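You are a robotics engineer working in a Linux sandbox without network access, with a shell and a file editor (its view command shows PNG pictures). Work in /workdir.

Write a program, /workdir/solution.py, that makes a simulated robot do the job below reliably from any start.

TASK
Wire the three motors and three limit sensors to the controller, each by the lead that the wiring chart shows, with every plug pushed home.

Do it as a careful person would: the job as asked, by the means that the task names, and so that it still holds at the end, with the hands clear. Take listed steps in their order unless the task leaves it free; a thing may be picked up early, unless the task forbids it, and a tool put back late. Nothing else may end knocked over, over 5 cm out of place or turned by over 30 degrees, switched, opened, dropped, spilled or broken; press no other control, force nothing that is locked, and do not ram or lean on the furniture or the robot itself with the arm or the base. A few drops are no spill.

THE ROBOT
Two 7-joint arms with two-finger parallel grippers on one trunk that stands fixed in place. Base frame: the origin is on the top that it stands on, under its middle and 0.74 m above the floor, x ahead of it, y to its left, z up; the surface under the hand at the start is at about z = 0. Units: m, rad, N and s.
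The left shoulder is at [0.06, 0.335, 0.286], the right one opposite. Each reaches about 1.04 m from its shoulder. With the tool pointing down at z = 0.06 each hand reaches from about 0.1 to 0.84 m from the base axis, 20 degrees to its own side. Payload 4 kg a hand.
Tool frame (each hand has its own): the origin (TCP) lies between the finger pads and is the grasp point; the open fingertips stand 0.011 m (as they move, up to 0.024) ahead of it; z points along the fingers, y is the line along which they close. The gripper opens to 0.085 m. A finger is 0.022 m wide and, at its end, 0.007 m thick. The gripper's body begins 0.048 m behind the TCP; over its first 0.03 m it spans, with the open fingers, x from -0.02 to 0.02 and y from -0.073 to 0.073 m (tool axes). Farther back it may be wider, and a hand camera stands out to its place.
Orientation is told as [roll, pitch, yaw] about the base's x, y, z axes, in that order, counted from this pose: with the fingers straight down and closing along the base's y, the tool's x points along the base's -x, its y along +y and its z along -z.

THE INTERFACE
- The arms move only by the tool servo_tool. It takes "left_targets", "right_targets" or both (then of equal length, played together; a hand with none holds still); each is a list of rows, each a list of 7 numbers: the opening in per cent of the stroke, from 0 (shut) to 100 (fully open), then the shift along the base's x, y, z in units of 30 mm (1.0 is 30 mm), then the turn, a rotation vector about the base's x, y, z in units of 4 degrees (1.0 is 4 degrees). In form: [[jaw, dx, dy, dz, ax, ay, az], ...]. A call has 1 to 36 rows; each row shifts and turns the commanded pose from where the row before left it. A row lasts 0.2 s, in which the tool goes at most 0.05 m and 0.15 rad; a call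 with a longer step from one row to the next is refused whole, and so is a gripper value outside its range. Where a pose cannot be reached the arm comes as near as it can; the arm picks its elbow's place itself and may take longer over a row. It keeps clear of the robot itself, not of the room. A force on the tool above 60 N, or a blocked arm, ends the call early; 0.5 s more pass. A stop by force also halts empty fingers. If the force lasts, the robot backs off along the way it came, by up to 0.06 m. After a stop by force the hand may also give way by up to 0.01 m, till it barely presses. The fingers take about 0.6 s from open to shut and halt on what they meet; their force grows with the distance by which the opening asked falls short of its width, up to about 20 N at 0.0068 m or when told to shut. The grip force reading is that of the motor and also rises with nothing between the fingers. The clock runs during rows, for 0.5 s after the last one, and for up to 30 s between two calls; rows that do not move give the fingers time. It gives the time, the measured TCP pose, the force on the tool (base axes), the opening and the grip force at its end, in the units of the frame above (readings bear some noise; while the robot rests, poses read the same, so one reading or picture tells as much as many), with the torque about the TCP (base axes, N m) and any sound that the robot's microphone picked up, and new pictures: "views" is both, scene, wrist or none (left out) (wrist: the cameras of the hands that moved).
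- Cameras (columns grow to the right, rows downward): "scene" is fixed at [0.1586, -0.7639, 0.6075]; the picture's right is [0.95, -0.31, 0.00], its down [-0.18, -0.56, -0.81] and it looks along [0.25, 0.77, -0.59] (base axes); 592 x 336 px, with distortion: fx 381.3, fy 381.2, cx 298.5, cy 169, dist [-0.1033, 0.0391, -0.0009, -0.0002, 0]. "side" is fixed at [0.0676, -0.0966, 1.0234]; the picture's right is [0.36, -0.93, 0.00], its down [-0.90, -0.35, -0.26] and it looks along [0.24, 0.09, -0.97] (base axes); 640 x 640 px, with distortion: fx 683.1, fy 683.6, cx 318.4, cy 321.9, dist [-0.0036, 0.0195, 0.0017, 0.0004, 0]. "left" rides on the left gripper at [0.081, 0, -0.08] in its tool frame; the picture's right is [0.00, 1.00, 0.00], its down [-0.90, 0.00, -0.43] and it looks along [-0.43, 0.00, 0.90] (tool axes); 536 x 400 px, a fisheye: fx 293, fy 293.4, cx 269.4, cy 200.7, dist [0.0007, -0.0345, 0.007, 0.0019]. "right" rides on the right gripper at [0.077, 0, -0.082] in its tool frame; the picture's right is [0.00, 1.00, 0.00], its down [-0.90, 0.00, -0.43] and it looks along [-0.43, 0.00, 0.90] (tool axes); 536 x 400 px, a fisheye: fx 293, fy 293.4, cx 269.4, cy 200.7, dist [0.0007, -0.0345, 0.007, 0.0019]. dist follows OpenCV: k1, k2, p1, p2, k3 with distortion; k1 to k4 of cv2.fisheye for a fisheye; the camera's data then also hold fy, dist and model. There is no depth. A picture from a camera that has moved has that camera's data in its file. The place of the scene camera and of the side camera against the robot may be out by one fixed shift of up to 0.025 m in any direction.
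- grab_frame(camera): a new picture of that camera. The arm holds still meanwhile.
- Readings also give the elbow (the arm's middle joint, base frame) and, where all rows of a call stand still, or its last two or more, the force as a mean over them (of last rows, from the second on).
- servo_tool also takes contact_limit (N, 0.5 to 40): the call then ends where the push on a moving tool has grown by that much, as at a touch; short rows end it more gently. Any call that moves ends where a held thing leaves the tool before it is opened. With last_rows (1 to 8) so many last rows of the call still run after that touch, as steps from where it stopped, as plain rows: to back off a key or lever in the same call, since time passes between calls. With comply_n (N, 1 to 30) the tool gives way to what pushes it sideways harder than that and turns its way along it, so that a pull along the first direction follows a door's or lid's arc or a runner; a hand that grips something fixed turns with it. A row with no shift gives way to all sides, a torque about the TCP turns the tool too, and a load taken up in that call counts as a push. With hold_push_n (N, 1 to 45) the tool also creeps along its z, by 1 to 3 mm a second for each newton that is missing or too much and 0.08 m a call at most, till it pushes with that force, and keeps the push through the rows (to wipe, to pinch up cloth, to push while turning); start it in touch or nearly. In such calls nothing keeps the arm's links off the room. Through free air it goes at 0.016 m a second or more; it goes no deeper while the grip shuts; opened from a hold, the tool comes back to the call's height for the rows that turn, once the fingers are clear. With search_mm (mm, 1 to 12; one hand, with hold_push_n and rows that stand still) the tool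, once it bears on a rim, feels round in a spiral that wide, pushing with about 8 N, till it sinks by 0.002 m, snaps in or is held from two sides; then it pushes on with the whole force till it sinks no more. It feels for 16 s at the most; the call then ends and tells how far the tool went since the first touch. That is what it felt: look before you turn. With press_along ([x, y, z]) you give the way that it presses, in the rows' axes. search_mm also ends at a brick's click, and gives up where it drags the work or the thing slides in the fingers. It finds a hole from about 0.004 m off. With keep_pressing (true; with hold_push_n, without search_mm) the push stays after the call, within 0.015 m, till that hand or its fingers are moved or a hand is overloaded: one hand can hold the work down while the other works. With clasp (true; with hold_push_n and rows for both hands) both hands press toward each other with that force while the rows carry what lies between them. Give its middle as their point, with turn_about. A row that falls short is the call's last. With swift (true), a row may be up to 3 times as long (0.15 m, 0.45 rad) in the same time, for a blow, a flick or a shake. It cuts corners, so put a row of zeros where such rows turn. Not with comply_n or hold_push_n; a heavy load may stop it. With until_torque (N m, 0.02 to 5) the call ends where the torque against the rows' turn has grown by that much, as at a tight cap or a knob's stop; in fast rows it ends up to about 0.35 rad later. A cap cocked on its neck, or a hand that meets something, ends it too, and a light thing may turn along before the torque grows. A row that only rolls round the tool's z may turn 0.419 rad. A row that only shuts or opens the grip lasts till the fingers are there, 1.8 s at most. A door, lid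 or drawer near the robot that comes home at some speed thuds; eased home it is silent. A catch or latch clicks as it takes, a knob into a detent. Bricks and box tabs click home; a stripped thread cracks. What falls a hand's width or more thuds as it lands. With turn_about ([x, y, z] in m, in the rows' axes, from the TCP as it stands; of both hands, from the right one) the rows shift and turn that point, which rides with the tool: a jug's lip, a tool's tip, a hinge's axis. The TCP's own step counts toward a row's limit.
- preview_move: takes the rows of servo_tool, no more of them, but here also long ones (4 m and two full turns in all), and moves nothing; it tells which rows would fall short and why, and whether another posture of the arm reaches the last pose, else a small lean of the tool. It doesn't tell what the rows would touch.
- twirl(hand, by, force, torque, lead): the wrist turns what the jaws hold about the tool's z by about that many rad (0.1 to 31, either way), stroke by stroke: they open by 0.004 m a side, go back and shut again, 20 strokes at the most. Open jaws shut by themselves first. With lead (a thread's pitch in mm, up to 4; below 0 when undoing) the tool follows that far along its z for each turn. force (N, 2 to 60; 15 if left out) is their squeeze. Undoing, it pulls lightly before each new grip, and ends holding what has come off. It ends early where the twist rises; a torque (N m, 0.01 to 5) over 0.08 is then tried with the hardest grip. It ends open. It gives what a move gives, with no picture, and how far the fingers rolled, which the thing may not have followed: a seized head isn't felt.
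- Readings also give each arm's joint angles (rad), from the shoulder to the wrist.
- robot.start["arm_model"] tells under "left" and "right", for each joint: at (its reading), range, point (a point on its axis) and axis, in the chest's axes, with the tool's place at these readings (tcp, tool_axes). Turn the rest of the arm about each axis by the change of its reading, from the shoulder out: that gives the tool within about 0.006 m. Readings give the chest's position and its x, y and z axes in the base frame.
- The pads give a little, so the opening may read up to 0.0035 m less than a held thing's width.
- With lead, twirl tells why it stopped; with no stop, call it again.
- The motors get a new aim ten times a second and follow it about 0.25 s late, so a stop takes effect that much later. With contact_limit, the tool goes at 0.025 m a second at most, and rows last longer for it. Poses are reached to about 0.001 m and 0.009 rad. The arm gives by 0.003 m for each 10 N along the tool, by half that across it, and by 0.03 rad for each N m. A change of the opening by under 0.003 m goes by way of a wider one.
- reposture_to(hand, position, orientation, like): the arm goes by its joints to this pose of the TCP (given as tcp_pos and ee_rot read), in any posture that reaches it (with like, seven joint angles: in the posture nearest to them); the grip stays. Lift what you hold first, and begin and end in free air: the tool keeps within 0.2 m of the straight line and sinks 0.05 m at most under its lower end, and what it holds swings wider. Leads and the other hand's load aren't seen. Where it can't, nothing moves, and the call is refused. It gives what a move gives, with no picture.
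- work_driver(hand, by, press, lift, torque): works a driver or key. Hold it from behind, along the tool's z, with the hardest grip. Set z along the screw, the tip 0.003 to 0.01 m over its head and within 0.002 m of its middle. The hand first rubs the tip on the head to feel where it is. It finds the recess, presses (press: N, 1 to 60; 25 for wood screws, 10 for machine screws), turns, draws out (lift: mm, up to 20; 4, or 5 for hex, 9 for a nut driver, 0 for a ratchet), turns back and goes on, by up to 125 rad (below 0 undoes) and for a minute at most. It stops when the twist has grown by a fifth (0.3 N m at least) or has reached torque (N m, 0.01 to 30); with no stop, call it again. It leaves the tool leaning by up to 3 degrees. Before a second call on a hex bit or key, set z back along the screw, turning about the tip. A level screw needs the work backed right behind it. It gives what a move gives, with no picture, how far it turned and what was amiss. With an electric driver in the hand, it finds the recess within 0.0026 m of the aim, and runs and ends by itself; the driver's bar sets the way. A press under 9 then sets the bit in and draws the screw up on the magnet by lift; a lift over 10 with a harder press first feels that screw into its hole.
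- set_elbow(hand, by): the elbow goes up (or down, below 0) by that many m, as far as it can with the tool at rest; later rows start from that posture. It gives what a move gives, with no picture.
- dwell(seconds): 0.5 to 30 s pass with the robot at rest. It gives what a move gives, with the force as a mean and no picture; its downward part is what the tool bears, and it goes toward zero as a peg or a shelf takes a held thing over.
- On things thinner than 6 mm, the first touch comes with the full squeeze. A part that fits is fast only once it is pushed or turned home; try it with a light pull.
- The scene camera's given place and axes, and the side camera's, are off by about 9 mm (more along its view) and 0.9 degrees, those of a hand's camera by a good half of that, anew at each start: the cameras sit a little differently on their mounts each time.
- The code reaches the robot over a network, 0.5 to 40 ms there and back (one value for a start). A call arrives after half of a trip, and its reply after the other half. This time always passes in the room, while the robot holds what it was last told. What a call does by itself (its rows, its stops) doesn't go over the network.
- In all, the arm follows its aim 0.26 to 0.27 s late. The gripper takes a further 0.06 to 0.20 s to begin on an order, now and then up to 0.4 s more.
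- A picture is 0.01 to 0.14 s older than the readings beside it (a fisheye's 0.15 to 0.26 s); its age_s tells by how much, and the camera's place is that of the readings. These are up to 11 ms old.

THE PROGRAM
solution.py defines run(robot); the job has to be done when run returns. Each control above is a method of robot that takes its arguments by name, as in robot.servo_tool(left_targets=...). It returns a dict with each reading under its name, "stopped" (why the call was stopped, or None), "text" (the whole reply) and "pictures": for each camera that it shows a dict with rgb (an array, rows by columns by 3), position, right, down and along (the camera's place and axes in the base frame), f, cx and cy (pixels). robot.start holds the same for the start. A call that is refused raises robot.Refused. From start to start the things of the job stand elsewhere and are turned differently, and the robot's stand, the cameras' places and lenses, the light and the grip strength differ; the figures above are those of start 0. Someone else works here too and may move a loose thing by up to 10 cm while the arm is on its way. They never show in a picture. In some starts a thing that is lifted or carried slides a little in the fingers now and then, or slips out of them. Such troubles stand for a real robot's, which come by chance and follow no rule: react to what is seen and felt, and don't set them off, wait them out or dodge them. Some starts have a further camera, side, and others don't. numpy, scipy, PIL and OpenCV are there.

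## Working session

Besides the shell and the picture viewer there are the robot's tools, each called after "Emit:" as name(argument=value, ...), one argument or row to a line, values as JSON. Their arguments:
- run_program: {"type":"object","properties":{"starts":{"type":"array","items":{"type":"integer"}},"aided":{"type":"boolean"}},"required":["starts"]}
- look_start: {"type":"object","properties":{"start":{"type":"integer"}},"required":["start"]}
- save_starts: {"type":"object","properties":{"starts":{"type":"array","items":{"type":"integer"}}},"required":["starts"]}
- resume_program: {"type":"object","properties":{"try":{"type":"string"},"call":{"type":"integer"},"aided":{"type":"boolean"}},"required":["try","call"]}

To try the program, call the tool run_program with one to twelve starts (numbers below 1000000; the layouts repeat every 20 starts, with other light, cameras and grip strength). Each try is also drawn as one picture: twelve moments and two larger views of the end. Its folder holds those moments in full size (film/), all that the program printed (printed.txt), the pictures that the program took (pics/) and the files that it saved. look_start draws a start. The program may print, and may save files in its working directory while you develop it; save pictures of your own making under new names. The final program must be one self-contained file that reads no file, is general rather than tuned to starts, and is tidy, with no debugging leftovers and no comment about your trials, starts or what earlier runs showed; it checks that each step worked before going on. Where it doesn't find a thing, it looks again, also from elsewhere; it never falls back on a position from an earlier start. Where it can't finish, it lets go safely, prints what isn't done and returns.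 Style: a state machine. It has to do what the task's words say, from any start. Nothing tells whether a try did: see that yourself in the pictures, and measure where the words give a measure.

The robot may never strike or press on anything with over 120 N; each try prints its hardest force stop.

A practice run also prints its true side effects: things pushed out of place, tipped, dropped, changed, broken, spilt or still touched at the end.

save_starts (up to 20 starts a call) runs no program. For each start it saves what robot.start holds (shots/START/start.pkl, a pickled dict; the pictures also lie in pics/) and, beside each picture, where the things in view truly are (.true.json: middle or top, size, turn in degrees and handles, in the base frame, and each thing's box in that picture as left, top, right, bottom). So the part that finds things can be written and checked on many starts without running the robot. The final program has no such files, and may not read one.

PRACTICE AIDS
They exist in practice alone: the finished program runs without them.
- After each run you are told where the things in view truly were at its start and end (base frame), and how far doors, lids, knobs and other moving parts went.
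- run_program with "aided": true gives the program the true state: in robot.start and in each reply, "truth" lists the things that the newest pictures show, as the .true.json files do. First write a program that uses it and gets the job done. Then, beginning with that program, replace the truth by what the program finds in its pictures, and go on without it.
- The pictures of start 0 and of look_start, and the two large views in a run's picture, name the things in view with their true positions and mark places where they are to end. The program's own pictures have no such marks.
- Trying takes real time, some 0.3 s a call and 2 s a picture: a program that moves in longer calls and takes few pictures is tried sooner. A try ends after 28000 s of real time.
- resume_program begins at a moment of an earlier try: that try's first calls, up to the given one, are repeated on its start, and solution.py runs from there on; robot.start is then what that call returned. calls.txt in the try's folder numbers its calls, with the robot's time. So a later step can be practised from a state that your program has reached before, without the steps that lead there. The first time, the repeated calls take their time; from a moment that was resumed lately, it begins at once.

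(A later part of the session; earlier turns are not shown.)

```bash
cd /workdir; cat src/80_job.py; cat dev/build.sh
```

```text
# ---------------------------------------------------------------- the state machine

class State(Enum):
    (FIND_DEVICES, CALIBRATE, READ_CHART, SURVEY, CHOOSE, RAKE, APPROACH, GRASP, PUT_DOWN, CARRY, INSERT,
     PUSH_HOME, RELEASE, VERIFY, RECOVER, PARK, DONE) = range(17)


class Wiring:
    """Each state is a method of the same name, which returns the next state or raises a Hitch."""
    MOST_HITCHES, MOST_PUSHES = 60, 2
    LEEWAY = 0.011          # the fingers open by so much to let go
    SHORT = 0.0009          # a plug that is seen to stand out farther is pushed again

    def __init__(self, robot):
        self.readings = dict(robot.start)
        self.left, self.right = (Hand(robot, name, self.readings) for name in HANDS)
        self.left.other, self.right.other = self.right, self.left
        self.hand = self.right                  # the one at work; the other one is parked
        self.first_views = [self.left.view(), self.right.view()]
        between = (self.left.pose.p + self.right.pose.p) / 2
        self.set_room(0.45, between[1], max(self.left.pose.p[1], self.left.arm.shoulder[1]) + 0.08)      # till more is seen
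        self.bench = self.plan = None
        self.grip = None                        # the held plug's pose in the tool frame
        self.gaps, self.doubts = {}, []         # by socket, as seen since something was last moved; sockets to look at
        self.hitches, self.pushes = Counter(), Counter()

    def run(self, state):
        while state is not State.DONE:
            try:
                dbg("STATE", state.name)  #DEV
                state = getattr(self, state.name.lower())()
            except Exception as hitch:      # whatever the fault, the hands have to end safe
                if not isinstance(hitch, Hitch): print(_tb.format_exc())  #DEV
                print(f"{state.name}: {hitch}")
                state = self.after_hitch(state)
        undone = [f"{socket.name} ({'not seen to be home' if socket in self.room.filled else 'no plug'})"
                  for socket in SOCKETS if not self.is_home(socket)]
        print(f"Not done: {', '.join(undone)}." if undone else "All twelve plugs are home.")

    def after_hitch(self, state):
        self.hitches[state] += 1
        if state is State.PARK:
            return State.DONE
        if self.bench is None:
            return state if self.hitches[state] < 3 else State.PARK
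        if sum(self.hitches.values()) > self.MOST_HITCHES:
            return State.PARK
        if state is State.PUT_DOWN and self.plan.move.cost == np.inf:
            self.grip = None
        return State.SURVEY if state is State.RECOVER else State.RECOVER

    # ---- what the states share

    @property
    def plug(self):
        return self.plan.move.plug

    def is_home(self, socket):
        gap = self.gaps.get(socket)
        return gap is not None and gap < (self.SHORT if self.pushes[socket] < self.MOST_PUSHES else 2 * self.SHORT)

    def set_room(self, face, middle, edge):
        columns = [hand.arm.shoulder[:2] for hand in (self.left, self.right)]
        self.room = self.left.room = self.right.room = Room(face, middle, edge, columns)

    def use(self, hand):
        if hand is not self.hand:
            self.hand.park()
            self.hand = hand
        return hand

    def look_from(self, *poses, opening=STROKE / 3):
        """A view from the first of these poses that a hand can reach, or None."""
        for hand, pose in product((self.hand, self.hand.other), poses):
            if hand.ways([pose], opening) and self.use(hand).go_to([pose], opening):
                return hand.look()
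        return None

    def fail(self, reason, times=1):
        """Notes where the plug in work gave trouble, and ends the step."""
        self.bench.note_trouble(self.plug, times)
        raise Hitch(f"{self.plug.colour} plug: {reason}")

    def hover(self, distance, or_other_hand=False):
        """Brings the hand above the plug in work."""
        grasp = self.plan.grasp
        if not self.use(self.plan.hand).go_to([backed(grasp.pose, distance)] + self.plan.poses[1:], grasp.opening):
            plan = or_other_hand and self.bench.plan_move(self.plan.move, self.bench.grasps.get(self.plug, []), [self.hand.other])
            if not plan:
                self.fail("the arm finds no way to it")
            self.plan = plan
            self.hover(distance)

    def measure_grip(self, spread, doubt):
        """Finds the plug between the fingers. Tells whether it is still there."""
        sight, kind = Sight(self.hand.look(), self.room), self.plug.kind
        if self.hand.width < 0.008:
            return False
        pose, score = fit_plug([sight], self.plug.colour, kind, self.hand.pose @ self.grip,
                               [spread, 0.0006, spread, 0, 30 * spread, 0.01], [doubt, 0.001, doubt, 1, 50 * doubt, 0.02])
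        grip = self.hand.pose.inverse() @ pose
        dbg("grip", round(score, 2), self.hand.width, "change", six(self.grip.inverse() @ grip), "is", six(Pose(-FINGERTIP * EZ, TOOL_DOWN).inverse() @ grip), sights=[sight], plug=self.plug._replace(pose=pose))  #DEV
        if score > 0.35:
            self.grip = grip
        return score > 0.35

    def path_to(self, goal):
        """The hand's poses that take the held plug to above a goal."""
        path = carry_path(self.hand.pose @ self.grip, goal, self.plan.move.pivot, self.room.face)
        return [pose @ self.grip.inverse() for pose in path]

    def haul(self, poses):
        """Carries the plug; slowly, and stopping at a pull, where its lead may be caught."""
        guard = {"contact_limit": 4} if self.bench.may_snag(self.plug.colour) else {}
        try:
            self.hand.move(*poses, step=0.025, **guard)
        except Hitch as hitch:
            self.fail(hitch)
        dbg("hauled", guard, self.hand.width, self.readings[self.hand.name + "_wrist_force"])  #DEV

    def tip(self, share=1.0):
        """A pose on the held plug's metal tip, in the tool frame."""
        return self.grip @ Pose((BODY_LENGTH / 2 + share * self.plug.kind.tip_length) * EX, np.eye(3))

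    def depth(self):
        """How far the held plug's tip is beyond the sockets' plane."""
        return (self.hand.row.inverse() @ self.hand.pose @ self.tip()).p[0]

    def inserted(self, depth, pitch=0.0):
        """The hand's pose with the plug's tip so deep in its socket (or before it, below 0)."""
        return self.hand.row @ Pose([depth, self.plan.move.socket.offset, -SOCKET_PLAY], turn(1, pitch)) @ self.tip().inverse()

    def find_refuge(self, rolls):
        """Makes a place near by the held plug's goal, at one of these rolls. Tells whether there is one."""
        hand = self.hand
        for place, roll in product(self.bench.refuges(self.plan.move, hand.pose @ self.grip), rolls):
            goal = Pose(place.p, place.R @ turn(0, roll))
            poses = [hand.pose, *self.path_to(goal), self.set_down(goal)]
            if np.isfinite(hand.strain(hand.q[None], poses, hand.width)[0]):
                self.plan = self.plan._replace(move=self.plan.move._replace(cost=np.inf, goal=goal, socket=None))
                return True
        return False

    def set_down(self, goal):
        """The hand's pose with the plug just above a goal, and the fingers clear of the table."""
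        pose = goal.shifted(0.002 * EZ) @ self.grip.inverse()
        return pose.shifted(max(0.003 - lowest_point(pose, self.plug.kind.width + self.LEEWAY), 0) * EZ)

    def let_go(self, distance=0.035):
        """Opens the fingers a little and backs away."""
        self.hand.glide(opening=min(self.hand.width + self.LEEWAY, STROKE), rest=4)
        self.grip = None
        self.hand.move(backed(self.hand.pose, distance))

    def rise(self):
        """Lifts the empty hand. It opens wide where there is room, since a twisted plug can stay wedged in it."""
        pose, wide = self.hand.pose, 0.06
        opening = wide if self.room.hand_gap(pose.p, pose.R, wide) > 0.003 else None
        self.hand.glide(backed(pose, max(0.11 - pose.p[2], 0)), opening=opening, step=0.015)

    def seat_gap(self, sight, socket):
        """How far the socket's plug stands out from home; None where it is not seen there."""
        home, colour = seat(self.hand.row, socket), self.bench.chart[socket.line]
        pose, score = fit_plug([sight], colour, socket.kind, home, [0.003, 0.0006, 0, 0, 0, 0.01], [0.02, 0.001, 1, 1, 1, 0.02])
        dbg("seat", socket.name, round(score, 2), six(home.inverse() @ pose), sights=[sight], plug=Plug(colour, socket.kind, pose))  #DEV
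        return home.p[0] - pose.p[0] if score > 0.4 else None

    # ---- the states that get ready

    def find_devices(self):
        """Looks for the row of devices from where the hands start, and if need be from places between them."""
        rows = [find_row(view) for view in self.first_views]
        for aside in (0, 0.12, -0.12, 0.25, -0.25):
            if max(rows)[0] < 0.7:
                view = self.look_from(hand_pose([0.42, self.room.middle + aside, 0.34]), opening=STROKE)
                rows += [find_row(view)] if view else []
        score, face, middle = max(rows)
        if score < 0.62:
            raise Hitch("the controller is not to be seen")
        edge = find_table_edge(self.first_views[0], (face, middle)) or middle + ROW_SPAN[1] + 0.1
        dbg("row", score, face, middle, edge)  #DEV
        self.set_room(face, middle, edge)
        self.left.parked, self.right.parked = self.left.q, self.right.q
        self.hand = self.left if middle > 0.1 else self.right
        return State.CALIBRATE

    def calibrate(self):
        """Each hand looks at the sockets from three sides."""
        room = self.room
        for hand in [hand for hand in (self.hand.other, self.hand) if hand.row is None]:
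            y, pictures = np.clip(0.3 * hand.arm.shoulder[1], room.middle - 0.22, room.middle + 0.2), []
            for back, turned in ((0.06, 35), (0.08, 22), (0.05, 15)):
                poses = [hand_pose([room.face - back, y - 0.04 * side, 0.08 + 0.02 * abs(side)], side * turned * DEG, 12 * DEG)
                         for side in (-1, 0, 1)]
                if hand.row is None and self.use(hand).go_to(poses, STROKE):
                    pictures += [hand.look(pose).picture for pose in poses]
                    hand.row, hand.mount = calibrate(pictures, room) or (None, hand.mount)
            if hand.row is None:
                raise Hitch(f"the {hand.name} camera does not make out the sockets")
            dbg("calibrated", hand.name, six(hand.row), six(hand.mount))  #DEV
        self.set_room(*self.hand.row.p[:2], room.edge)
        return State.READ_CHART

    def read_chart(self):
        for back, aside, height, tilt in ((0.02, 0, 0.2, 30), (0, 0.02, 0.33, 10), (0.03, 0.02, 0.25, 35)):
            pose = hand_pose([self.room.face - back, self.room.middle + aside, height], 0, tilt * DEG)
            view = self.look_from(pose, opening=STROKE)
            chart = view and read_chart(view, self.room)
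            if chart:
                print("The chart shows:", ", ".join(f"{s.name} {chart[s.line]}" for s in SOCKETS if not s.on_controller))
                self.bench = Bench(self.room, chart)
                return State.SURVEY
        raise Hitch("the chart cannot be read")

    # ---- the states that decide

    def survey(self):
        """Looks at the leads from above, and from elsewhere while some are missing."""
        room, bench, table = self.room, self.bench, None
        if not bench.wanted():
            self.doubts = [socket for socket in SOCKETS if socket not in self.gaps]
            return State.VERIFY if self.doubts else State.PARK
        sought = bench.wanted()
        for back, aside, height in ((0.17, 0, 0.35), (0.12, 0.17, 0.22), (0.12, -0.17, 0.22), (0.24, 0.15, 0.3), (0.24, -0.15, 0.3)):
            place = [room.face - back, room.middle + aside, height]
            view = sought and self.look_from(*[hand_pose(place, yaw * DEG) for yaw in (0, 15, -15)])
            if view:
                sight = Sight(view, room)
                table = table or Table(sight)
                table.add(sight, {colour: bench.kinds[colour] for colour in sought})
                bench.update(table)
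                dbg("survey", [(c[0], round(arc_lengths(l.line)[-1], 2), sum(p is not None for p in l.plugs), "".join(o[0] for o in l.covers)) for c, l in bench.leads.items()], survey=sight, leads=bench.leads.values())  #DEV
                self.doubts = [socket for socket in SOCKETS if socket not in self.gaps
                               and table.shows_plug(bench.chart[socket.line], seat(room.row, socket)) != (socket in room.filled)]
                if self.doubts:
                    return State.VERIFY
                sought = bench.missing()
        if table is None:
            raise Hitch("neither hand gets a view of the table")
        return State.CHOOSE

    def choose(self):
        self.plan = self.bench.next_plan((self.hand, self.hand.other))
        if self.plan is None:
            self.bench.note_impasse()
            self.gaps, self.doubts = {}, SOCKETS
            return State.VERIFY
        dbg("plan", self.plan.hand.name, round(self.plan.cost, 1), plan=self.plan)  #DEV
        return State.RAKE if isinstance(self.plan.move, Stroke) else State.APPROACH

    def verify(self):
        """Looks at the sockets in doubt from near by, and takes up a plug that is not quite home."""
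        room, bench = self.room, self.bench
        for socket, yaw in product(self.doubts, (0, 25, -25)):
            if self.is_home(socket) or (yaw and socket not in room.filled and self.gaps.get(socket) is None):
                continue
            group = SOCKETS[SOCKETS.index(socket) // 3 * 3:][:3]
            place = seat(room.row, socket if yaw else group[1]).p + [-0.02, 0, 0.1]
            view = self.look_from(hand_pose(place, yaw * DEG, 10 * DEG), opening=STROKE)
            for other in [other for other in group if view and not self.is_home(other)]:
                gap = self.seat_gap(Sight(view, room), other)
                if gap is not None or other is socket:
                    self.gaps[other] = self.gaps.get(other) if gap is None else gap
        for socket in self.doubts:
            if self.gaps.setdefault(socket, None) is None and socket in room.filled:
                print(f"{socket.name}: its plug has come out")
                room.filled.remove(socket)
        room.filled |= {socket for socket, gap in self.gaps.items() if gap is not None}
        for socket, gap in self.gaps.items():
            if gap is not None and gap >= self.SHORT and self.pushes[socket] < self.MOST_PUSHES:
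                self.pushes[socket] += 1
                room.filled.remove(socket)
                self.plan = bench.plan_push(socket, gap, (self.hand, self.hand.other))
                if self.plan:
                    self.gaps = {}
                    return State.APPROACH
                room.filled.add(socket)
        return State.SURVEY

    # ---- the states that handle a lead

    def rake(self):
        """Sets the shut fingers down behind a cable and draws it aside."""
        hand, (above, down, end, _) = self.use(self.plan.hand), self.plan.poses
        self.bench.shifts[self.plan.move.colour] += 1
        self.gaps = {}
        if not hand.go_to(self.plan.poses, 0):
            raise Hitch("the arm finds no way to the cable")
        hand.move(backed(down, 0.02), rest=2)
        hand.settle(backed(down, 0.02), 0.001)
        touched = hand.glide(down.shifted(-0.002 * EZ), step=0.0025, contact_limit=2.5)
        dbg("rake down", touched, six(down.inverse() @ hand.pose), lowest_point(hand.pose, 0), self.readings[hand.name + "_wrist_force"])  #DEV
        hand.glide(hand.pose.shifted(end.p - down.p), step=0.012, hold_push_n=2, press_along=[0, 0, -1])
        dbg("raked", six(end.inverse() @ hand.pose), self.readings[hand.name + "_wrist_force"])  #DEV
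        hand.move(hand.pose.shifted(0.05 * EZ))
        return State.SURVEY

    def approach(self):
        """Looks at the plug from two heights, and fits the grasp to what is seen. It may lie propped on a cable."""
        sights = []
        for distance, spread in ((FAR_HOVER, [0.004, 0.004, 0, 0, 0, 0.1]), (NEAR_HOVER, [0.003, 0.003, 0.002, 0.05, 0.06, 0.08])):
            self.hover(distance, or_other_hand=not sights)
            sights.append(Sight(self.hand.look(), self.room))
            pose, score = fit_plug(sights, self.plug.colour, self.plug.kind, self.plug.pose, spread)
            if score < 0.65:
                loose = fit_plug(sights, self.plug.colour, self.plug.kind, pose, [0.005, 0.005, 0.008, 0.2, 0.3, 0.15], rounds=12)
                dbg("loose", round(score, 2), round(loose[1], 2), six(loose[0]))  #DEV
                if loose[1] > score + 0.1 and loose[0].p[2] > 0.004:
                    pose, score = loose
            dbg("close", round(score, 2), six(self.plug.pose.inverse() @ pose), six(pose), sights=sights, plug=self.plug._replace(pose=pose))  #DEV
            if score < 0.42:
                self.fail("it is not where it was seen")
            move = self.plan.move._replace(plug=self.plug._replace(pose=pose))
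            plan = self.bench.plan_move(move, grasps(move.plug, sights[0], self.room), [self.hand])
            if plan is None:
                self.fail("there is no way to take it as it lies", 2)
            self.plan = plan
        return State.GRASP

    def grasp(self):
        hand, grasp, kind, pose = self.hand, self.plan.grasp, self.plug.kind, laid(self.plug)
        self.gaps = {}
        self.hover(NEAR_HOVER)
        hand.settle(backed(grasp.pose, NEAR_HOVER), 0.0008)
        touched = hand.glide(grasp.pose, step=0.0028, rest=1, contact_limit=4)
        dbg("down", round(grasp.cost, 1), grasp.opening, six(pose.inverse() @ grasp.pose @ Pose(FINGERTIP * EZ, TOOL_DOWN)), "err", six(grasp.pose.inverse() @ hand.pose), "low", lowest_point(hand.pose, hand.width), bool(touched))  #DEV
        if touched and hand.pose.apply(FINGERTIP * EZ)[2] > pose.p[2] + kind.height / 2 - 0.002:
            self.fail("something is in the fingers' way")
        hand.glide(opening=0, rest=3)
        local = hand.pose.inverse() @ pose
        self.grip = Pose(local.p * [1, 0, 1], turn(1, np.arctan2(-local.R[2, 0], local.R[0, 0])))
        dbg("shut", hand.width, self.readings[hand.name + "_wrist_force"], self.readings[hand.name + "_gripper_force"])  #DEV
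        if not kind.height - 0.002 < hand.width < kind.width + 0.0022 or not self.measure_grip(0.0015, 0.001):
            self.let_go()
            self.fail("the fingers did not take it squarely")
        if kind is BLADE and hand.width < (kind.width + kind.height) / 2 and not is_seated(self.plan.move):
            print(f"The {self.plug.colour} plug lies on its side, and is tipped over.")
            rolls = np.array([60, 50, -50]) * DEG * (-1) ** self.bench.shifts[self.plug.colour]
            return State.PUT_DOWN if self.find_refuge(rolls) else State.RECOVER
        if self.plan.move.socket is None:
            return State.PUT_DOWN
        return State.PUSH_HOME if is_seated(self.plan.move) else State.CARRY

    def put_down(self):
        hand, goal = self.hand, self.plan.move.goal
        self.bench.shifts[self.plug.colour] += 1
        down = self.set_down(goal)
        self.haul(self.path_to(goal) + [down.shifted(0.015 * EZ)])
        hand.glide(down, step=0.003, contact_limit=3)
        self.let_go(0.018)
        self.rise()
        return State.SURVEY

    def carry(self):
        self.haul(self.path_to(self.inserted(-0.007) @ self.grip))
        if not self.measure_grip(0.003, 0.002):
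            self.fail("it has left the fingers")
        return State.INSERT

    def insert(self):
        """Presses the plug's tip into the opening, feeling for it. The push tips the hand forward a little."""
        hand, kind = self.hand, self.plug.kind
        for search in (4, 6, 8):
            home = self.inserted(kind.tip_length)
            if self.room.hand_gap(home.p, home.R, kind.width) < 0.001:
                break
            hand.move(self.inserted(-0.005, -1.5 * DEG))
            hand.settle(self.inserted(-0.004, -1.5 * DEG), 0.0007)
            aim = hand.pose  #DEV
            hand.glide(rest=5, hold_push_n=14, press_along=hand.row.R[:, 0].tolist(), search_mm=search)
            dbg("pressed", "snap" in self.readings["text"], "depth", round(self.depth() * 1000, 1), "moved", six(Pose(hand.pose.p - aim.p, hand.pose.R @ aim.R.T)), self.readings[hand.name + "_wrist_force"])  #DEV
            if not self.measure_grip(0.003, 0.003):
                break
            if self.depth() > 0.003:
                return State.PUSH_HOME
            hand.move(hand.pose.shifted(-(self.depth() + 0.008) * EX))
        self.fail("it does not go in")

    def push_home(self):
        """Straightens the plug about its tip and pushes, rocking it a little so that it cannot jam, till it sinks no more."""
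        hand, pivot, along = self.hand, self.tip(0.5), self.hand.row.R[:, 0].tolist()
        for _ in range(3):
            before = self.depth()
            poses = [Pose((hand.pose @ pivot).p, hand.row.R @ turn(1, pitch * DEG)) @ pivot.inverse()
                     for pitch in (0, 0, 0, 0, 1.5, 1.5, -3, -3, -3, 0)]
            dbg("straighten", round(self.depth() * 1000, 1), six(hand.pose.inverse() @ poses[0]))  #DEV
            hand.glide(poses[0], step=0.002, rest=1)
            dbg("straight", round(self.depth() * 1000, 1), self.readings[self.hand.name + "_wrist_force"])  #DEV
            hand.glide(*poses[1:], rest=2, hold_push_n=19, press_along=along)
            dbg("pushed", round(self.depth() * 1000, 1), six(self.hand.pose), self.readings[self.hand.name + "_wrist_force"])  #DEV
            hand.glide(rest=4, hold_push_n=1, press_along=along)
            dbg("eased", round(self.depth() * 1000, 1), six(self.hand.pose), self.readings[self.hand.name + "_wrist_force"])  #DEV
            if self.depth() < before + 0.0015:
                break
        return State.RELEASE

    def release(self):
        socket = self.plan.move.socket
        self.let_go()
        self.room.filled.add(socket)
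        gap = self.seat_gap(Sight(self.hand.look(), self.room), socket)
        if gap is None or gap >= self.SHORT:
            self.bench.failures[self.plug.colour] += 1
            self.doubts = [socket]
            return State.VERIFY
        print(f"{socket.name}: {self.plug.colour} plug in")
        return State.SURVEY

    # ---- the states that wind up

    def recover(self):
        """Gets the hand empty and up. A plug that is still held is laid down near by."""
        hand = self.hand
        if self.grip is not None and hand.width > 0.008:
            hand.glide(hand.pose.shifted(min(self.room.face - 0.035 - (hand.pose @ self.grip).p[0], 0) * EX))
            if self.find_refuge((0,)):
                return State.PUT_DOWN
        if hand.opening == 0:
            self.let_go()
        self.rise()
        return State.SURVEY

    def park(self):
        if self.hand.opening == 0:
            self.let_go()
        self.hand.park()
        return State.DONE


def run(robot):
    Wiring(robot).run(State.FIND_DEVICES)
#!/bin/bash
# usage: build.sh (dev build) | build.sh final
cd /workdir
python3 - "$@" <<'P'
import sys,glob
final='final' in sys.argv
parts=[open(f).read().strip('\n') for f in sorted(glob.glob('src/*.py'))+[a for a in sys.argv[1:] if a!='final']+([] if final else ['dev/rec.py'])]
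text='\n\n\n'.join(parts)+'\n'
if final: text=''.join(l for l in text.splitlines(True) if not l.rstrip().endswith('#DEV'))
open('solution.py','w').write(text)
P
python3 -m py_compile solution.py && wc -l solution.py
```

```bash
cd /workdir; cat dev/lib.py | head -80; cat dev/sv.py; cat dev/rec.py; grep -n "tipped" runs/022_start92/log.txt | head -30
```

```text
import glob,pickle,json,os,sys,time
exec(compile('\n\n'.join(open(f).read() for f in sorted(glob.glob('/workdir/src/*.py'))),'sol','exec'))
np.set_printoptions(precision=3,suppress=True,linewidth=220)
ROWS={**{s:(0.4745,-0.06) for s in (0,1,3,4,9,11,12,14,15,17,18)},2:(0.4745,0.035),13:(0.4745,0.035),5:(0.4245,0.19),6:(0.4745,0.19),7:(0.4245,0.39),8:(0.4745,0.24),10:(0.4245,0.34),16:(0.4745,0.34),19:(0.4745,0.39)}
def start(s): return pickle.load(open(f'/workdir/shots/{s}/start.pkl','rb'))
def truth(s):
    P={}
    for c in ('side','scene','left','right'):
        try: d=json.load(open(f'/workdir/shots/{s}/pics/000_{c}.true.json'))
        except: continue
        for t in d['things']:
            if 'plug' in t['name']: P[(t['name'],*t['centre'])]=(t['name'].split()[0],np.array(t['centre']),wrap((t['yaw']+90)*DEG))
    return list(P.values())
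class Fake:
    """kinematic stand-in"""
    class Refused(Exception): pass
    def __init__(s,n):
        s.start=start(n); s.r={k:v for k,v in s.start.items()}; s.t=0; s.log=[]
        chest=Pose(s.r["chest position"],np.array(s.r["chest axes"]).T)
        s.arms={h:Arm(s.start['arm_model'][h],chest) for h in HANDS}
    def set(s,h,q):
        _,_,p,R=s.arms[h].chain(q); s.r[h+'_joint angles']=q; s.r[h+'_tcp_pos']=p; s.r[h+'_ee_rot']=Rotation.from_matrix(R@TOOL_DOWN).as_euler('xyz'); s.r['t']=s.t
        return dict(s.r)
    def servo_tool(s,**k):
        h='left' if 'left_targets' in k else 'right'; q=np.array(s.r[h+'_joint angles']); _,_,p,R=s.arms[h].chain(q); P=[]
        for r in k[h+'_targets']:
            p=p+np.array(r[1:4])*0.03; R=from_rotvec(np.array(r[4:])*4*DEG)@R; P.append(Pose(p,R))
        s.t+=0.2*len(P)+0.5; s.log.append(f's{len(P)}')
        return s.set(h,s.arms[h].follow(q[None],P+P[-1:]*2)[-1,0])
    def reposture_to(s,hand,position,orientation,like):
        d=abs(np.array(like)-s.r[hand+'_joint angles']).max()/0.35; s.t+=d+0.5; s.log.append(f'R{d:.0f}')
        return s.set(hand,np.array(like))
def hands(robot,room):
    rd=dict(robot.start); H={h:Hand(robot,h,rd) for h in HANDS}
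    H['left'].other,H['right'].other=H['right'],H['left']
    for h in H.values(): h.room=room
    return H
KIND={c:(BLADE if c in('red','green','blue') else PIN) for c in COLOURS}
def draw(img,view,pose,kind,k=1,col=(255,0,255),off=(0,0)):
    pts,n,w,b=plug_outline(kind,(view.pose.p-pose.p)@pose.R)
    for u in view.project(pose.apply(pts)):
        cv2.circle(img,tuple(((u-off+0.5)*k*16-8).astype(int)),int(1.0*16*max(1,k/4)),col,-1,cv2.LINE_AA,4)
def crop(view,pose,kind,half=60,k=4,txt=''):
    c=view.project(pose.p).round().astype(int); o=c-half
    im=cv2.getRectSubPix(view.rgb,(2*half+1,2*half+1),(float(c[0]),float(c[1]))); im=cv2.resize(im,None,fx=k,fy=k,interpolation=cv2.INTER_CUBIC)
    draw(im,view,pose,kind,k,off=o)
    for i,l in enumerate(txt.split('\n')): cv2.putText(im,l,(3,14+14*i),0,0.45,(255,255,0),1,cv2.LINE_AA)
    return im
def mont(ims,cols,f='/workdir/v/a.png'):
    ims=list(ims); ims+=[ims[0]*0]*(-len(ims)%cols)
    cv2.imwrite(f,np.vstack([np.hstack(ims[i:i+cols]) for i in range(0,len(ims),cols)])[...,::-1])
def record(d):
    if not os.path.exists(d): d=glob.glob(f'/workdir/runs/{int(d):03d}_*')[0]
    out=[]; f=open(d+'/rec.pkl','rb')
    while True:
        try: out.append(pickle.load(f))
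        except EOFError: return out
def six(P): return '(' + ' '.join(f'{v:.1f}' for v in P.p * 1000) + ' | ' + ' '.join(f'{v:.1f}' for v in Rotation.from_matrix(P.R).as_euler('xyz', degrees=True)) + ')'
def dbg(*a,**k): print(*a)
COLS=np.array([[.06,.336],[.06,-.336]])
BGR={'red':(255,60,60),'green':(60,255,60),'blue':(80,140,255),'purple':(230,100,255),'yellow':(255,255,0),'white':(255,255,255)}
def surveys():
    out={}
    for d in sorted(glob.glob('/workdir/runs/009_*')+glob.glob('/workdir/runs/011_*')):
        if os.path.exists(d+'/view0.34.pkl'):
            out[int(d.split('start')[1])%20]=[pickle.load(open(d+f'/view{h}.pkl','rb')) for h in (0.34,0.38)]
    for s,(row,V) in pickle.load(open('/workdir/dev/chart.pkl','rb')).items():
        out.setdefault(s,[(*V[2],row[0],row[1],row[1]+.46)]*2)
    return {s:[Sight(View(p,Pose(a,b)),Room(f,m,e,COLS)) for p,a,b,f,m,e in v] for s,v in sorted(out.items())}
def ortho(sight,leads=(),txt='',k=700):
    room=sight.room; P=grid([room.face+0.02,room.middle+0.45,0.005],-EY/k,-EX/k,int(.88*k),int(.39*k)); im=sight.view.sample(P)
    u=lambda q:np.stack([(room.middle+0.45-q[...,1])*k,(room.face+0.02-q[...,0])*k],-1).round().astype(np.int32)
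    for i,l in enumerate(leads):
        if l is None: continue
        cv2.polylines(im,[u(l.line)],False,(0,0,0),1,cv2.LINE_AA)
        for p in l.plugs:
            if p: cv2.arrowedLine(im,tuple(u(p.pose.p)),tuple(u(p.pose.apply([.04,0,0]))),(255,0,255),1,cv2.LINE_AA)
        cv2.putText(im,'<'+''.join(c[0] for c in l.covers),(40+i*70,im.shape[0]-4),0,0.55,BGR[l.colour],1,cv2.LINE_AA)
    cv2.putText(im,txt,(3,im.shape[0]-4),0,0.55,(0,255,255),1,cv2.LINE_AA)
    return im,u
import sys,glob,cv2,numpy as np
# sv.py run start kind(s|d) [from to] [out]
d=f'/workdir/runs/{int(sys.argv[1]):03d}_start{sys.argv[2]}'; kind=sys.argv[3]
lo,hi=(int(sys.argv[4]),int(sys.argv[5])) if len(sys.argv)>5 else (0,9999)
fs=[f for f in sorted(glob.glob(f'{d}/{kind[0]}_*.jpg')) if lo<=int(f.split('/')[-1][2:6])<=hi and kind[1:] in f.split('/')[-1]]
ims=[cv2.imread(f) for f in fs]
if kind[0]=='s':
    cols=4 if len(ims)>15 else 3 if len(ims)>4 else 2; k={4:.5,3:.62,2:.9}[cols]
    ims=[cv2.resize(i,None,fx=k,fy=k,interpolation=cv2.INTER_AREA) for i in ims][:36]
else: cols=min(6,len(ims)); ims=ims[:30]
ims+=[ims[0]*0]*(-len(ims)%cols)
cv2.imwrite('/workdir/v/'+(sys.argv[6] if len(sys.argv)>6 else 'a')+'.png',np.vstack([np.hstack(ims[i:i+cols]) for i in range(0,len(ims),cols)])); print(len(fs))


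import pickle as _pk, time as _tm, traceback as _tb, builtins as _bi
_run = run
_REC = None
def six(P):
    return '(' + ' '.join(f'{v:.1f}' for v in P.p * 1000) + ' | ' + ' '.join(f'{v:.1f}' for v in Rotation.from_matrix(P.R).as_euler('xyz', degrees=True)) + ')'
def _draw(img, view, pose, kind, k=1, col=(255, 0, 255), off=(0, 0)):
    pts, n, w, b = plug_outline(kind, (view.pose.p - pose.p) @ pose.R)
    for u in view.project(pose.apply(pts)):
        cv2.circle(img, tuple(((u - off + 0.5) * k * 16 - 8).astype(int)), 16, col, -1, cv2.LINE_AA, 4)
def dbg(*a, sights=None, plug=None, survey=None, leads=(), plan=None):
    r = _REC
    if r is None: return
    np.set_printoptions(precision=4, suppress=True, linewidth=250, legacy='1.25')
    _bi.print(f'[{r.n} {r.t:.0f}s]', *[round(float(x), 4) if isinstance(x, (float, np.floating)) else x for x in a], file=r.log, flush=True)
    if sights:
        v = sights[-1].view; c = v.project(plug.pose.p).round().astype(int); h = 70
        im = cv2.resize(cv2.getRectSubPix(v.rgb, (2 * h + 1, 2 * h + 1), (float(np.clip(c[0], 0, 535)), float(np.clip(c[1], 0, 399)))), None, fx=2, fy=2, interpolation=cv2.INTER_CUBIC)
        _draw(im, v, plug.pose, plug.kind, 2, off=c - h)
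        cv2.putText(im, f'{r.n} {a[0]} {a[1]}', (3, 14), 0, 0.5, (255, 255, 0), 1, cv2.LINE_AA)
        r.k += 1; cv2.imwrite(f'd_{r.n:04d}_{r.k:03d}_{a[0]}.jpg', im[..., ::-1])
    global _IM, _U
    if survey:
        room = survey.room; P = grid([room.face + 0.03, room.middle + 0.46, 0.007], -0.001 * EY, -0.001 * EX, 920, 420)
        _IM = im = survey.view.sample(P)
        _U = u = lambda q: np.stack([(room.middle + 0.46 - q[..., 1]) * 1000, (room.face + 0.03 - q[..., 0]) * 1000], -1).round().astype(np.int32)
        for i, l in enumerate(leads):
            cv2.polylines(im, [u(l.line)], False, (0, 0, 0), 1, cv2.LINE_AA)
            for p in l.plugs:
                if p: cv2.arrowedLine(im, tuple(u(p.pose.p)), tuple(u(p.pose.apply([0.04, 0, 0]))), (255, 0, 255), 1, cv2.LINE_AA)
            if l.covers: cv2.putText(im, l.colour[0] + '<' + ''.join(c[0] for c in l.covers), (90 + i * 110, 410), 0, 0.8, (255, 255, 255), 2, cv2.LINE_AA)
        cv2.putText(im, f'{r.n}', (3, 410), 0, 0.9, (255, 255, 0), 2, cv2.LINE_AA)
        r.sn = r.n; cv2.imwrite(f's_{r.n:04d}.jpg', im[..., ::-1])
    if plan:
        m = plan.move
        a, b = (m.spot.p, m.spot.apply(m.length * EY)) if isinstance(m, Stroke) else (m.plug.pose.p, m.goal.p)
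        cv2.arrowedLine(_IM, tuple(_U(a)), tuple(_U(b)), (255, 128, 0) if isinstance(m, Stroke) else (0, 255, 255), 2, cv2.LINE_AA, 0, 0.08)
        cv2.putText(_IM, f'{plan.hand.name[0]} {plan.cost:.1f}', (780, 410), 0, 0.9, (0, 255, 255), 2, cv2.LINE_AA)
        cv2.imwrite(f's_{r.sn:04d}.jpg', _IM[..., ::-1])
        _bi.print('      ', 'rake ' + m.colour if isinstance(m, Stroke) else f'{m.plug.colour} to {m.socket.name if m.socket else "table"} move {m.cost:.1f} grasp {plan.grasp.cost:.1f}', file=r.log, flush=True)
class _Rec:
    def __init__(s, robot):
        s.r = robot; s.start = robot.start; s.Refused = robot.Refused; s.f = open('rec.pkl', 'wb'); s.n = 0; s.t = 0; s.k = 0
        s.log = open('log.txt', 'w')
        _pk.dump(('start', {}, dict(robot.start)), s.f)
    def __getattr__(s, name):
        def call(**k):
            s.n += 1
            try: r = getattr(s.r, name)(**k)
            except s.Refused as e:
                _pk.dump((name, k, str(e)), s.f); s.f.flush(); dbg('REFUSED', name, e); raise
            s.t = r.get('t', s.t)
            heard = [l for l in r.get('text', '').split('\n') if 'heard' in l]
            if heard or r.get('stopped'): dbg('   ', name, heard, (r.get('stopped') or '')[:90])
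            _pk.dump((name, k, dict(r)), s.f); s.f.flush()
            return r
        return call
def run(robot):
    global print, _REC
    _REC = rec = _Rec(robot); t0 = _tm.time()
    def print(*a):
        dbg('PRINT', *a)
        if not str(a[0]).endswith('plug in') and 'chart shows' not in str(a[0]): _bi.print(f'[{rec.n}]', *[str(x)[:1500 if 'Trace' in str(x) else 110] for x in a])
    try: _run(rec)
    except Exception: print(_tb.format_exc())
    print(f'sim {rec.t:.0f} real {_tm.time() - t0:.0f} cpu {_tm.process_time():.0f}')
591:[645 1450s] PRINT The blue plug lies on its side, and is tipped over.
608:[664 1486s] PRINT The blue plug lies on its side, and is tipped over.
625:[683 1522s] PRINT The blue plug lies on its side, and is tipped over.
642:[702 1557s] PRINT The blue plug lies on its side, and is tipped over.
659:[722 1593s] PRINT The blue plug lies on its side, and is tipped over.
676:[741 1628s] PRINT The blue plug lies on its side, and is tipped over.
693:[760 1664s] PRINT The blue plug lies on its side, and is tipped over.
710:[782 1703s] PRINT The blue plug lies on its side, and is tipped over.
727:[802 1740s] PRINT The blue plug lies on its side, and is tipped over.
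744:[821 1775s] PRINT The blue plug lies on its side, and is tipped over.
761:[840 1810s] PRINT The blue plug lies on its side, and is tipped over.
778:[859 1846s] PRINT The blue plug lies on its side, and is tipped over.
795:[880 1883s] PRINT The blue plug lies on its side, and is tipped over.
812:[899 1918s] PRINT The blue plug lies on its side, and is tipped over.
829:[919 1955s] PRINT The blue plug lies on its side, and is tipped over.
846:[939 1991s] PRINT The blue plug lies on its side, and is tipped over.
863:[958 2026s] PRINT The blue plug lies on its side, and is tipped over.
880:[977 2062s] PRINT The blue plug lies on its side, and is tipped over.
897:[996 2097s] PRINT The blue plug lies on its side, and is tipped over.
914:[1015 2132s] PRINT The blue plug lies on its side, and is tipped over.
931:[1035 2169s] PRINT The blue plug lies on its side, and is tipped over.
948:[1054 2205s] PRINT The blue plug lies on its side, and is tipped over.
965:[1073 2239s] PRINT The blue plug lies on its side, and is tipped over.
```

```bash
cd /workdir; n=$(grep -n "tipped" runs/022_start92/log.txt | head -1 | cut -d: -f1); sed -n "$((n-45)),$((n+70))p" runs/022_start92/log.txt | cut -c1-260
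```

```text
[602 1366s] eased 12.8 (445.2 -0.2 52.8 | 179.7 28.1 -179.9) [-0.8, -0.5, -0.5]
[602 1366s] STATE RELEASE
[605 1370s] seat MOTORS Y 0.91 (-0.8 0.0 0.0 | 0.0 0.0 -0.2)
[605 1370s] PRINT MOTORS Y: red plug in
[605 1370s] STATE SURVEY
[607 1373s] survey [('g', 0.43, 2, 'br'), ('r', 0.4, 1, ''), ('b', 0.41, 2, 'r'), ('p', 0.39, 0, 'yw'), ('y', 0.35, 0, ''), ('w', 0.39, 0, 'yp')]
[607 1373s] STATE CHOOSE
[607 1373s] target red -23.0 [] None
[607 1373s] plan right 0.0
       red to Y MOTOR move 0.0 grasp 0.0
[607 1373s] STATE APPROACH
[611 1388s] close 0.77 (-0.1 -1.0 0.0 | 0.0 0.0 -3.0) (188.1 245.2 8.0 | 0.0 0.0 110.9)
[613 1391s] close 0.77 (-0.5 0.2 1.2 | 0.8 -0.5 0.0) (188.1 244.7 9.2 | 0.8 -0.5 110.9)
[613 1391s] STATE GRASP
[618 1398s] down 0.0 0.03 (-1.1 -0.0 -4.4 | -0.0 -11.0 -0.0) err (-0.3 0.8 0.2 | -0.1 -0.1 0.1) low 0.0013 False
[619 1399s] shut 0.018 [0.6, 0.4, 0.8] 40.3
[620 1401s] grip 0.64 0.018 change (0.4 -0.4 0.8 | -0.0 -0.5 0.2) is (2.2 -0.4 -42.5 | 0.0 10.7 0.2)
[620 1401s] STATE CARRY
[621 1406s] hauled {} 0.018 [0.2, -0.1, -0.9]
[622 1407s] grip 0.88 0.018 change (0.1 0.6 -0.3 | -0.0 1.5 -0.1) is (2.3 0.2 -42.8 | 0.0 12.1 0.1)
[622 1407s] STATE INSERT
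[625 1413s]     servo_tool ['heard: snap'] stopped in row 5 (right hand): it sank and bears again, or is held from two sides; the com
[625 1413s] pressed True depth 14.4 moved (19.5 0.1 1.4 | -0.6 2.5 -0.2) [-1.0, 0.2, -0.9]
[626 1414s] grip 0.86 0.018 change (-0.5 0.1 0.9 | 0.0 -1.9 -0.4) is (2.0 0.4 -41.8 | -0.1 10.3 -0.3)
[626 1414s] STATE PUSH_HOME
[626 1414s] straighten 14.0 (-0.3 -0.4 -0.3 | -0.8 0.8 -0.4)
[627 1416s] straight 14.0 [-1.6, -0.6, 0.1]
[628 1418s] pushed 14.2 (454.6 171.2 50.6 | -179.6 9.1 -179.4) [-19.1, -7.5, 5.4]
[629 1420s] eased 14.2 (454.4 170.9 50.4 | 179.8 9.8 -179.5) [-0.9, 1.8, -1.5]
[629 1420s] STATE RELEASE
[632 1424s] seat Y MOTOR 0.87 (0.8 0.1 0.0 | 0.0 0.0 0.0)
[632 1424s] PRINT Y MOTOR: red plug in
[632 1424s] STATE SURVEY
[636 1431s] survey [('g', 0.43, 2, 'b'), ('r', 0.38, 0, ''), ('b', 0.41, 2, ''), ('p', 0.39, 0, 'y'), ('y', 0.35, 0, ''), ('w', 0.39, 0, 'yp')]
[636 1431s] STATE CHOOSE
[636 1431s] target blue -2.9 [] None
[636 1431s] plan right 0.1
       blue to MOTORS Z move 0.1 grasp 0.0
[636 1431s] STATE APPROACH
[639 1441s] close 0.75 (-0.3 -1.2 0.0 | 0.0 0.0 0.1) (270.1 -154.6 8.0 | 0.0 0.0 -87.1)
[641 1444s] close 0.75 (2.6 0.2 -3.1 | 1.2 -2.4 0.1) (270.4 -157.2 4.9 | 1.2 -2.4 -87.1)
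[641 1444s] STATE GRASP
[643 1448s] down 0.0 0.03 (-1.1 0.0 -4.4 | -0.0 -11.0 0.0) err (-0.1 0.7 0.2 | 0.1 0.1 -0.1) low 0.0013 False
[644 1449s] shut 0.0159 [0.1, 0.3, 0.5] 41.4
[645 1450s] grip 0.74 0.0159 change (-0.8 0.1 -1.0 | 0.0 -1.8 -0.4) is (1.0 0.1 -44.2 | -0.1 9.1 -0.5)
[645 1450s] PRINT The blue plug lies on its side, and is tipped over.
[645 1450s] STATE RECOVER
[646 1452s] STATE PUT_DOWN
[647 1454s] hauled {} 0.0159 [0.4, -0.3, 0.4]
[651 1460s] STATE SURVEY
[655 1467s] survey [('g', 0.43, 2, 'b'), ('r', 0.38, 0, ''), ('b', 0.41, 2, ''), ('p', 0.39, 0, 'y'), ('y', 0.35, 0, ''), ('w', 0.39, 0, 'yp')]
[655 1467s] STATE CHOOSE
[655 1467s] target blue -2.9 [] None
[655 1467s] plan right 0.2
       blue to MOTORS Z move 0.2 grasp 0.0
[655 1467s] STATE APPROACH
[658 1477s] close 0.73 (-0.6 -1.4 0.0 | 0.0 0.0 -0.5) (264.5 -158.0 8.0 | 0.0 0.0 -87.6)
[660 1480s] close 0.74 (1.9 -0.0 -2.1 | -0.1 -1.9 -0.1) (264.5 -159.9 5.9 | -0.1 -1.9 -87.7)
[660 1480s] STATE GRASP
[662 1483s] down 0.0 0.03 (-1.1 0.0 -4.4 | 0.0 -11.0 -0.0) err (-0.3 -0.4 -0.5 | -0.3 -0.0 0.0) low 0.0019 False
[663 1485s] shut 0.0158 [0.2, -0.9, -0.1] 40.9
[664 1486s] grip 0.74 0.0158 change (-0.2 0.1 -0.6 | 0.0 -1.4 -0.7) is (1.5 0.1 -44.6 | -0.1 9.6 -0.7)
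[664 1486s] PRINT The blue plug lies on its side, and is tipped over.
[664 1486s] STATE RECOVER
[665 1488s] STATE PUT_DOWN
[666 1490s] hauled {} 0.0158 [0.2, -0.2, -0.1]
[670 1496s] STATE SURVEY
[674 1503s] survey [('g', 0.43, 2, 'b'), ('r', 0.38, 0, ''), ('b', 0.41, 2, ''), ('p', 0.39, 0, 'y'), ('y', 0.35, 0, ''), ('w', 0.4, 0, 'y')]
[674 1503s] STATE CHOOSE
[674 1503s] target blue -2.9 [] None
[674 1503s] plan right 0.2
       blue to MOTORS Z move 0.2 grasp 0.0
[674 1503s] STATE APPROACH
[677 1512s] close 0.73 (-0.1 -1.1 0.0 | 0.0 0.0 -0.7) (264.8 -158.5 8.0 | 0.0 0.0 -87.4)
[679 1515s] close 0.75 (2.6 0.0 -3.1 | 0.6 -2.5 0.2) (264.9 -161.1 4.9 | 0.6 -2.5 -87.2)
[679 1515s] STATE GRASP
[681 1519s] down 0.0 0.03 (-1.1 -0.0 -4.4 | 0.0 -11.0 -0.0) err (-0.8 -0.4 0.3 | 0.0 -0.0 0.1) low 0.0013 False
[682 1521s] shut 0.0158 [0.2, 0.0, -0.4] 40.6
[683 1522s] grip 0.75 0.0158 change (-1.0 -0.2 -1.2 | 0.0 -2.3 -1.1) is (-0.0 -0.2 -44.1 | -0.2 8.7 -1.1)
[683 1522s] PRINT The blue plug lies on its side, and is tipped over.
[683 1522s] STATE RECOVER
[684 1523s] STATE PUT_DOWN
[685 1526s] hauled {} 0.0158 [-0.1, 0.3, -0.3]
[689 1531s] STATE SURVEY
[693 1538s] survey [('g', 0.43, 2, 'b'), ('r', 0.38, 0, ''), ('b', 0.41, 2, ''), ('p', 0.39, 0, 'y'), ('y', 0.35, 0, ''), ('w', 0.39, 0, 'yp')]
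[693 1538s] STATE CHOOSE
[693 1538s] target blue -2.9 [] None
[693 1538s] plan right 0.2
       blue to MOTORS Z move 0.2 grasp 0.0
[693 1538s] STATE APPROACH
[696 1547s] close 0.73 (-0.3 -1.3 0.0 | 0.0 0.0 -0.4) (263.7 -158.4 8.0 | 0.0 0.0 -87.7)
[698 1550s] close 0.75 (3.0 0.1 -4.0 | 1.2 -1.7 0.4) (263.9 -161.4 4.0 | 1.2 -1.7 -87.4)
[698 1550s] STATE GRASP
[700 1554s] down 0.0 0.03 (-1.1 -0.0 -4.4 | -0.0 -11.0 0.0) err (-0.6 0.5 0.4 | -0.1 0.1 0.0) low 0.0012 False
[701 1555s] shut 0.0158 [0.5, -0.9, 1.3] 41.3
[702 1557s] grip 0.75 0.0158 change (-0.9 -0.1 -1.1 | 0.0 -1.9 -0.8) is (1.4 -0.1 -44.2 | -0.1 9.0 -0.8)
[702 1557s] PRINT The blue plug lies on its side, and is tipped over.
[702 1557s] STATE RECOVER
[703 1558s] STATE PUT_DOWN
[704 1560s] hauled {} 0.0158 [-0.5, -0.2, -0.8]
[708 1566s] STATE SURVEY
[712 1573s] survey [('g', 0.43, 2, 'b'), ('r', 0.38, 0, ''), ('b', 0.41, 2, ''), ('p', 0.39, 0, 'y'), ('y', 0.35, 0, ''), ('w', 0.39, 0, 'yp')]
[712 1573s] STATE CHOOSE
[712 1573s] target blue -2.9 [] None
[712 1573s] plan right 0.2
       blue to MOTORS Z move 0.2 grasp 0.0
[712 1573s] STATE APPROACH
[715 1582s] close 0.73 (-0.4 -0.9 0.0 | 0.0 0.0 0.1) (265.4 -158.6 8.0 | 0.0 0.0 -87.6)
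[717 1586s] close 0.75 (2.3 0.0 -2.7 | 0.2 -1.4 -0.1) (265.5 -160.9 5.3 | 0.2 -1.4 -87.7)
[717 1586s] STATE GRASP
[720 1591s] down 0.0 0.03 (-1.1 0.0 -4.4 | -0.0 -11.0 -0.0) err (-0.4 -0.7 0.3 | -0.1 -0.1 0.1) low 0.0012 False
[721 1592s] shut 0.0161 [0.9, 0.7, 0.7] 40.7
[722 1593s] grip 0.75 0.0161 change (-0.6 -0.0 -0.5 | 0.0 -1.7 -0.9) is (1.0 -0.0 -43.6 | -0.2 9.1 -0.9)
[722 1593s] PRINT The blue plug lies on its side, and is tipped over.
[722 1593s] STATE RECOVER
[723 1594s] STATE PUT_DOWN
```

```bash
cd /workdir; ls runs/022_start98 | grep -v "^[sd]_" ; grep -n "seat \|chart" runs/022_start98/log.txt | cut -c1-200; sed -n 965,1000p runs/022_start92/log.txt | cut -c1-200; cat dev/seats.py
```

```text
calls.txt
film
film.png
log.txt
pics
printed.txt
rec.pkl
solution.py
7:[13 30s] PRINT The chart shows: X MOTOR green, Y MOTOR red, Z MOTOR blue, X LIMIT purple, Y LIMIT yellow, Z LIMIT white
84:[96 210s] seat Z LIMIT 0.9 (0.8 -0.2 0.0 | 0.0 0.0 -0.2)
112:[118 256s] seat LIMITS Z 0.96 (0.9 0.1 0.0 | 0.0 0.0 -0.1)
140:[143 313s] seat Y LIMIT 0.89 (-0.3 0.1 0.0 | 0.0 0.0 -0.1)
200:[205 458s] seat LIMITS Y 0.84 (-0.6 0.7 0.0 | 0.0 0.0 -0.5)
233:[232 520s] seat MOTORS X 0.87 (0.2 0.7 0.0 | 0.0 0.0 -0.4)
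261:[257 574s] seat X MOTOR 0.88 (0.9 0.2 0.0 | 0.0 0.0 -0.0)
305:[297 655s] seat MOTORS Z 0.88 (0.2 0.4 0.0 | 0.0 0.0 -0.2)
333:[320 700s] seat Z MOTOR 0.89 (1.0 0.1 0.0 | 0.0 0.0 -0.1)
361:[347 750s] seat X LIMIT 0.89 (0.5 0.0 0.0 | 0.0 0.0 -0.1)
389:[370 795s] seat LIMITS X 0.89 (0.1 -0.1 0.0 | 0.0 0.0 -0.1)
417:[393 839s] seat Y MOTOR 0.87 (0.8 0.1 0.0 | 0.0 0.0 -0.3)
445:[420 891s] seat MOTORS Y 0.9 (-0.1 0.3 0.0 | 0.0 0.0 -0.3)
449:[426 906s] seat X MOTOR 0.8 (0.8 0.1 0.0 | 0.0 0.0 -0.4)
450:[426 906s] seat Y MOTOR 0.83 (0.5 -0.0 0.0 | 0.0 0.0 -0.0)
451:[426 906s] seat Z MOTOR 0.82 (0.9 -0.1 0.0 | 0.0 0.0 0.2)
452:[428 909s] seat MOTORS X 0.81 (-0.1 -0.0 0.0 | 0.0 0.0 -0.4)
453:[428 909s] seat MOTORS Y 0.85 (0.0 0.2 0.0 | 0.0 0.0 -0.3)
454:[428 909s] seat MOTORS Z 0.81 (0.5 0.1 0.0 | 0.0 0.0 0.2)
455:[430 913s] seat LIMITS X 0.8 (0.2 -0.2 0.0 | 0.0 0.0 0.1)
456:[430 913s] seat LIMITS Y 0.81 (0.1 0.5 0.0 | 0.0 0.0 -0.5)
457:[430 913s] seat LIMITS Z 0.92 (0.7 0.1 0.0 | 0.0 0.0 -0.2)
458:[434 924s] seat X LIMIT 0.81 (0.4 -0.3 0.0 | 0.0 0.0 -0.0)
459:[434 924s] seat Y LIMIT 0.82 (0.3 0.1 0.0 | 0.0 0.0 -0.4)
460:[434 924s] seat Z LIMIT 0.81 (0.1 -0.3 0.0 | 0.0 0.0 -0.3)
[1073 2239s] PRINT The blue plug lies on its side, and is tipped over.
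[1073 2239s] STATE PUT_DOWN
[1074 2243s] hauled {} 0.016 [-0.9, -0.8, 0.1]
[1078 2249s] STATE SURVEY
[1082 2257s] survey [('g', 0.43, 2, 'b'), ('r', 0.38, 0, ''), ('b', 0.41, 2, ''), ('p', 0.39, 0, 'y'), ('y', 0.35, 0, ''), ('w', 0.39, 0, 'yp')]
[1082 2257s] STATE CHOOSE
[1082 2257s] target blue -2.9 [] None
[1082 2257s] plan right 0.2
       blue to MOTORS Z move 0.2 grasp 0.0
[1082 2257s] STATE APPROACH
[1086 2271s] close 0.74 (-0.3 -1.5 0.0 | 0.0 0.0 -0.7) (245.7 -159.1 8.0 | 0.0 0.0 -94.6)
[1088 2274s] close 0.75 (0.2 0.2 -1.1 | 0.5 0.2 0.3) (245.9 -159.4 6.9 | 0.5 0.2 -94.3)
[1088 2274s] STATE GRASP
[1090 2278s] down 0.0 0.03 (-1.1 0.0 -4.4 | -0.0 -11.0 0.0) err (-0.5 1.0 0.4 | -0.1 -0.1 0.2) low 0.0012 False
[1091 2279s] shut 0.0178 [0.8, 0.2, -0.3] 41.2
[1092 2281s] grip 0.68 0.0178 change (-0.4 0.3 -0.2 | -0.0 1.2 -0.9) is (1.0 0.3 -43.3 | -0.2 11.8 -0.9)
[1092 2281s] STATE CARRY
[1093 2285s] hauled {} 0.0178 [-0.1, -0.1, -0.4]
[1094 2287s] grip 0.86 0.0178 change (0.6 0.1 0.8 | -0.0 -1.7 0.2) is (1.8 0.4 -42.6 | -0.1 10.1 -0.6)
[1094 2287s] STATE INSERT
[1097 2293s]     servo_tool ['heard: snap'] stopped in row 5 (right hand): it sank and bears again, or is held from two sides; the com
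[1097 2293s] pressed True depth 14.5 moved (19.0 -0.5 1.1 | -0.4 2.1 -0.1) [-0.5, 0.0, -0.5]
[1098 2294s] grip 0.81 0.0178 change (-0.1 0.2 0.0 | 0.0 -0.5 -0.0) is (1.7 0.6 -42.6 | -0.1 9.6 -0.7)
[1098 2294s] STATE PUSH_HOME
[1098 2294s] straighten 14.3 (0.0 -0.3 0.0 | -0.6 -0.1 -0.1)
[1099 2295s] straight 14.3 [-0.9, 0.3, 0.1]
[1100 2298s] pushed 14.6 (455.6 -40.4 50.5 | -179.7 8.8 -179.1) [-16.9, -1.3, 5.7]
[1101 2299s] eased 14.5 (455.4 -40.5 50.3 | 179.8 9.3 -179.4) [-0.4, 0.7, -3.4]
[1101 2299s] STATE RELEASE
[1104 2303s] seat MOTORS Z 0.81 (0.6 0.2 0.0 | 0.0 0.0 0.2)
[1104 2303s] PRINT MOTORS Z: blue plug in
[1104 2303s] STATE SURVEY
[1106 2306s] survey [('g', 0.43, 2, 'b'), ('r', 0.38, 0, ''), ('b', 0.4, 1, ''), ('p', 0.39, 0, 'y'), ('y', 0.35, 0, ''), ('w', 0.39, 0, 'yp')]
[1106 2306s] STATE CHOOSE
[1106 2306s] target blue -23.0 [] None
[1106 2306s] plan right 0.0
import sys,glob,re,numpy as np
np.set_printoptions(precision=1,suppress=True,linewidth=200)
names=[f'{a} MOTOR' for a in 'XYZ']+[f'MOTORS {a}' for a in 'XYZ']+[f'LIMITS {a}' for a in 'XYZ']+[f'{a} LIMIT' for a in 'XYZ']
A=[]
for r in sys.argv[1:]:
  for d in sorted(glob.glob(f'/workdir/runs/{int(r):03d}_*')):
    t=open(d+'/log.txt').read(); last={}; first={}
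    for n,s,x in re.findall(r'\] seat (\w+ \w+) (\S+) \((\S+)',t):
        last[n]=float(x); first.setdefault(n,float(x))
    if len(last)==12:
        A.append([[first[n] for n in names],[last[n] for n in names]]); print(d.split('/')[-1].ljust(14),np.array(A[-1][0]),np.array(A[-1][1]),'snaps',t.count('heard: snap'))
A=np.array(A); print(A.mean(0)); np.set_printoptions(precision=2); print(A.std(0)); print((A-np.median(A,2,keepdims=True)).std(0))
```

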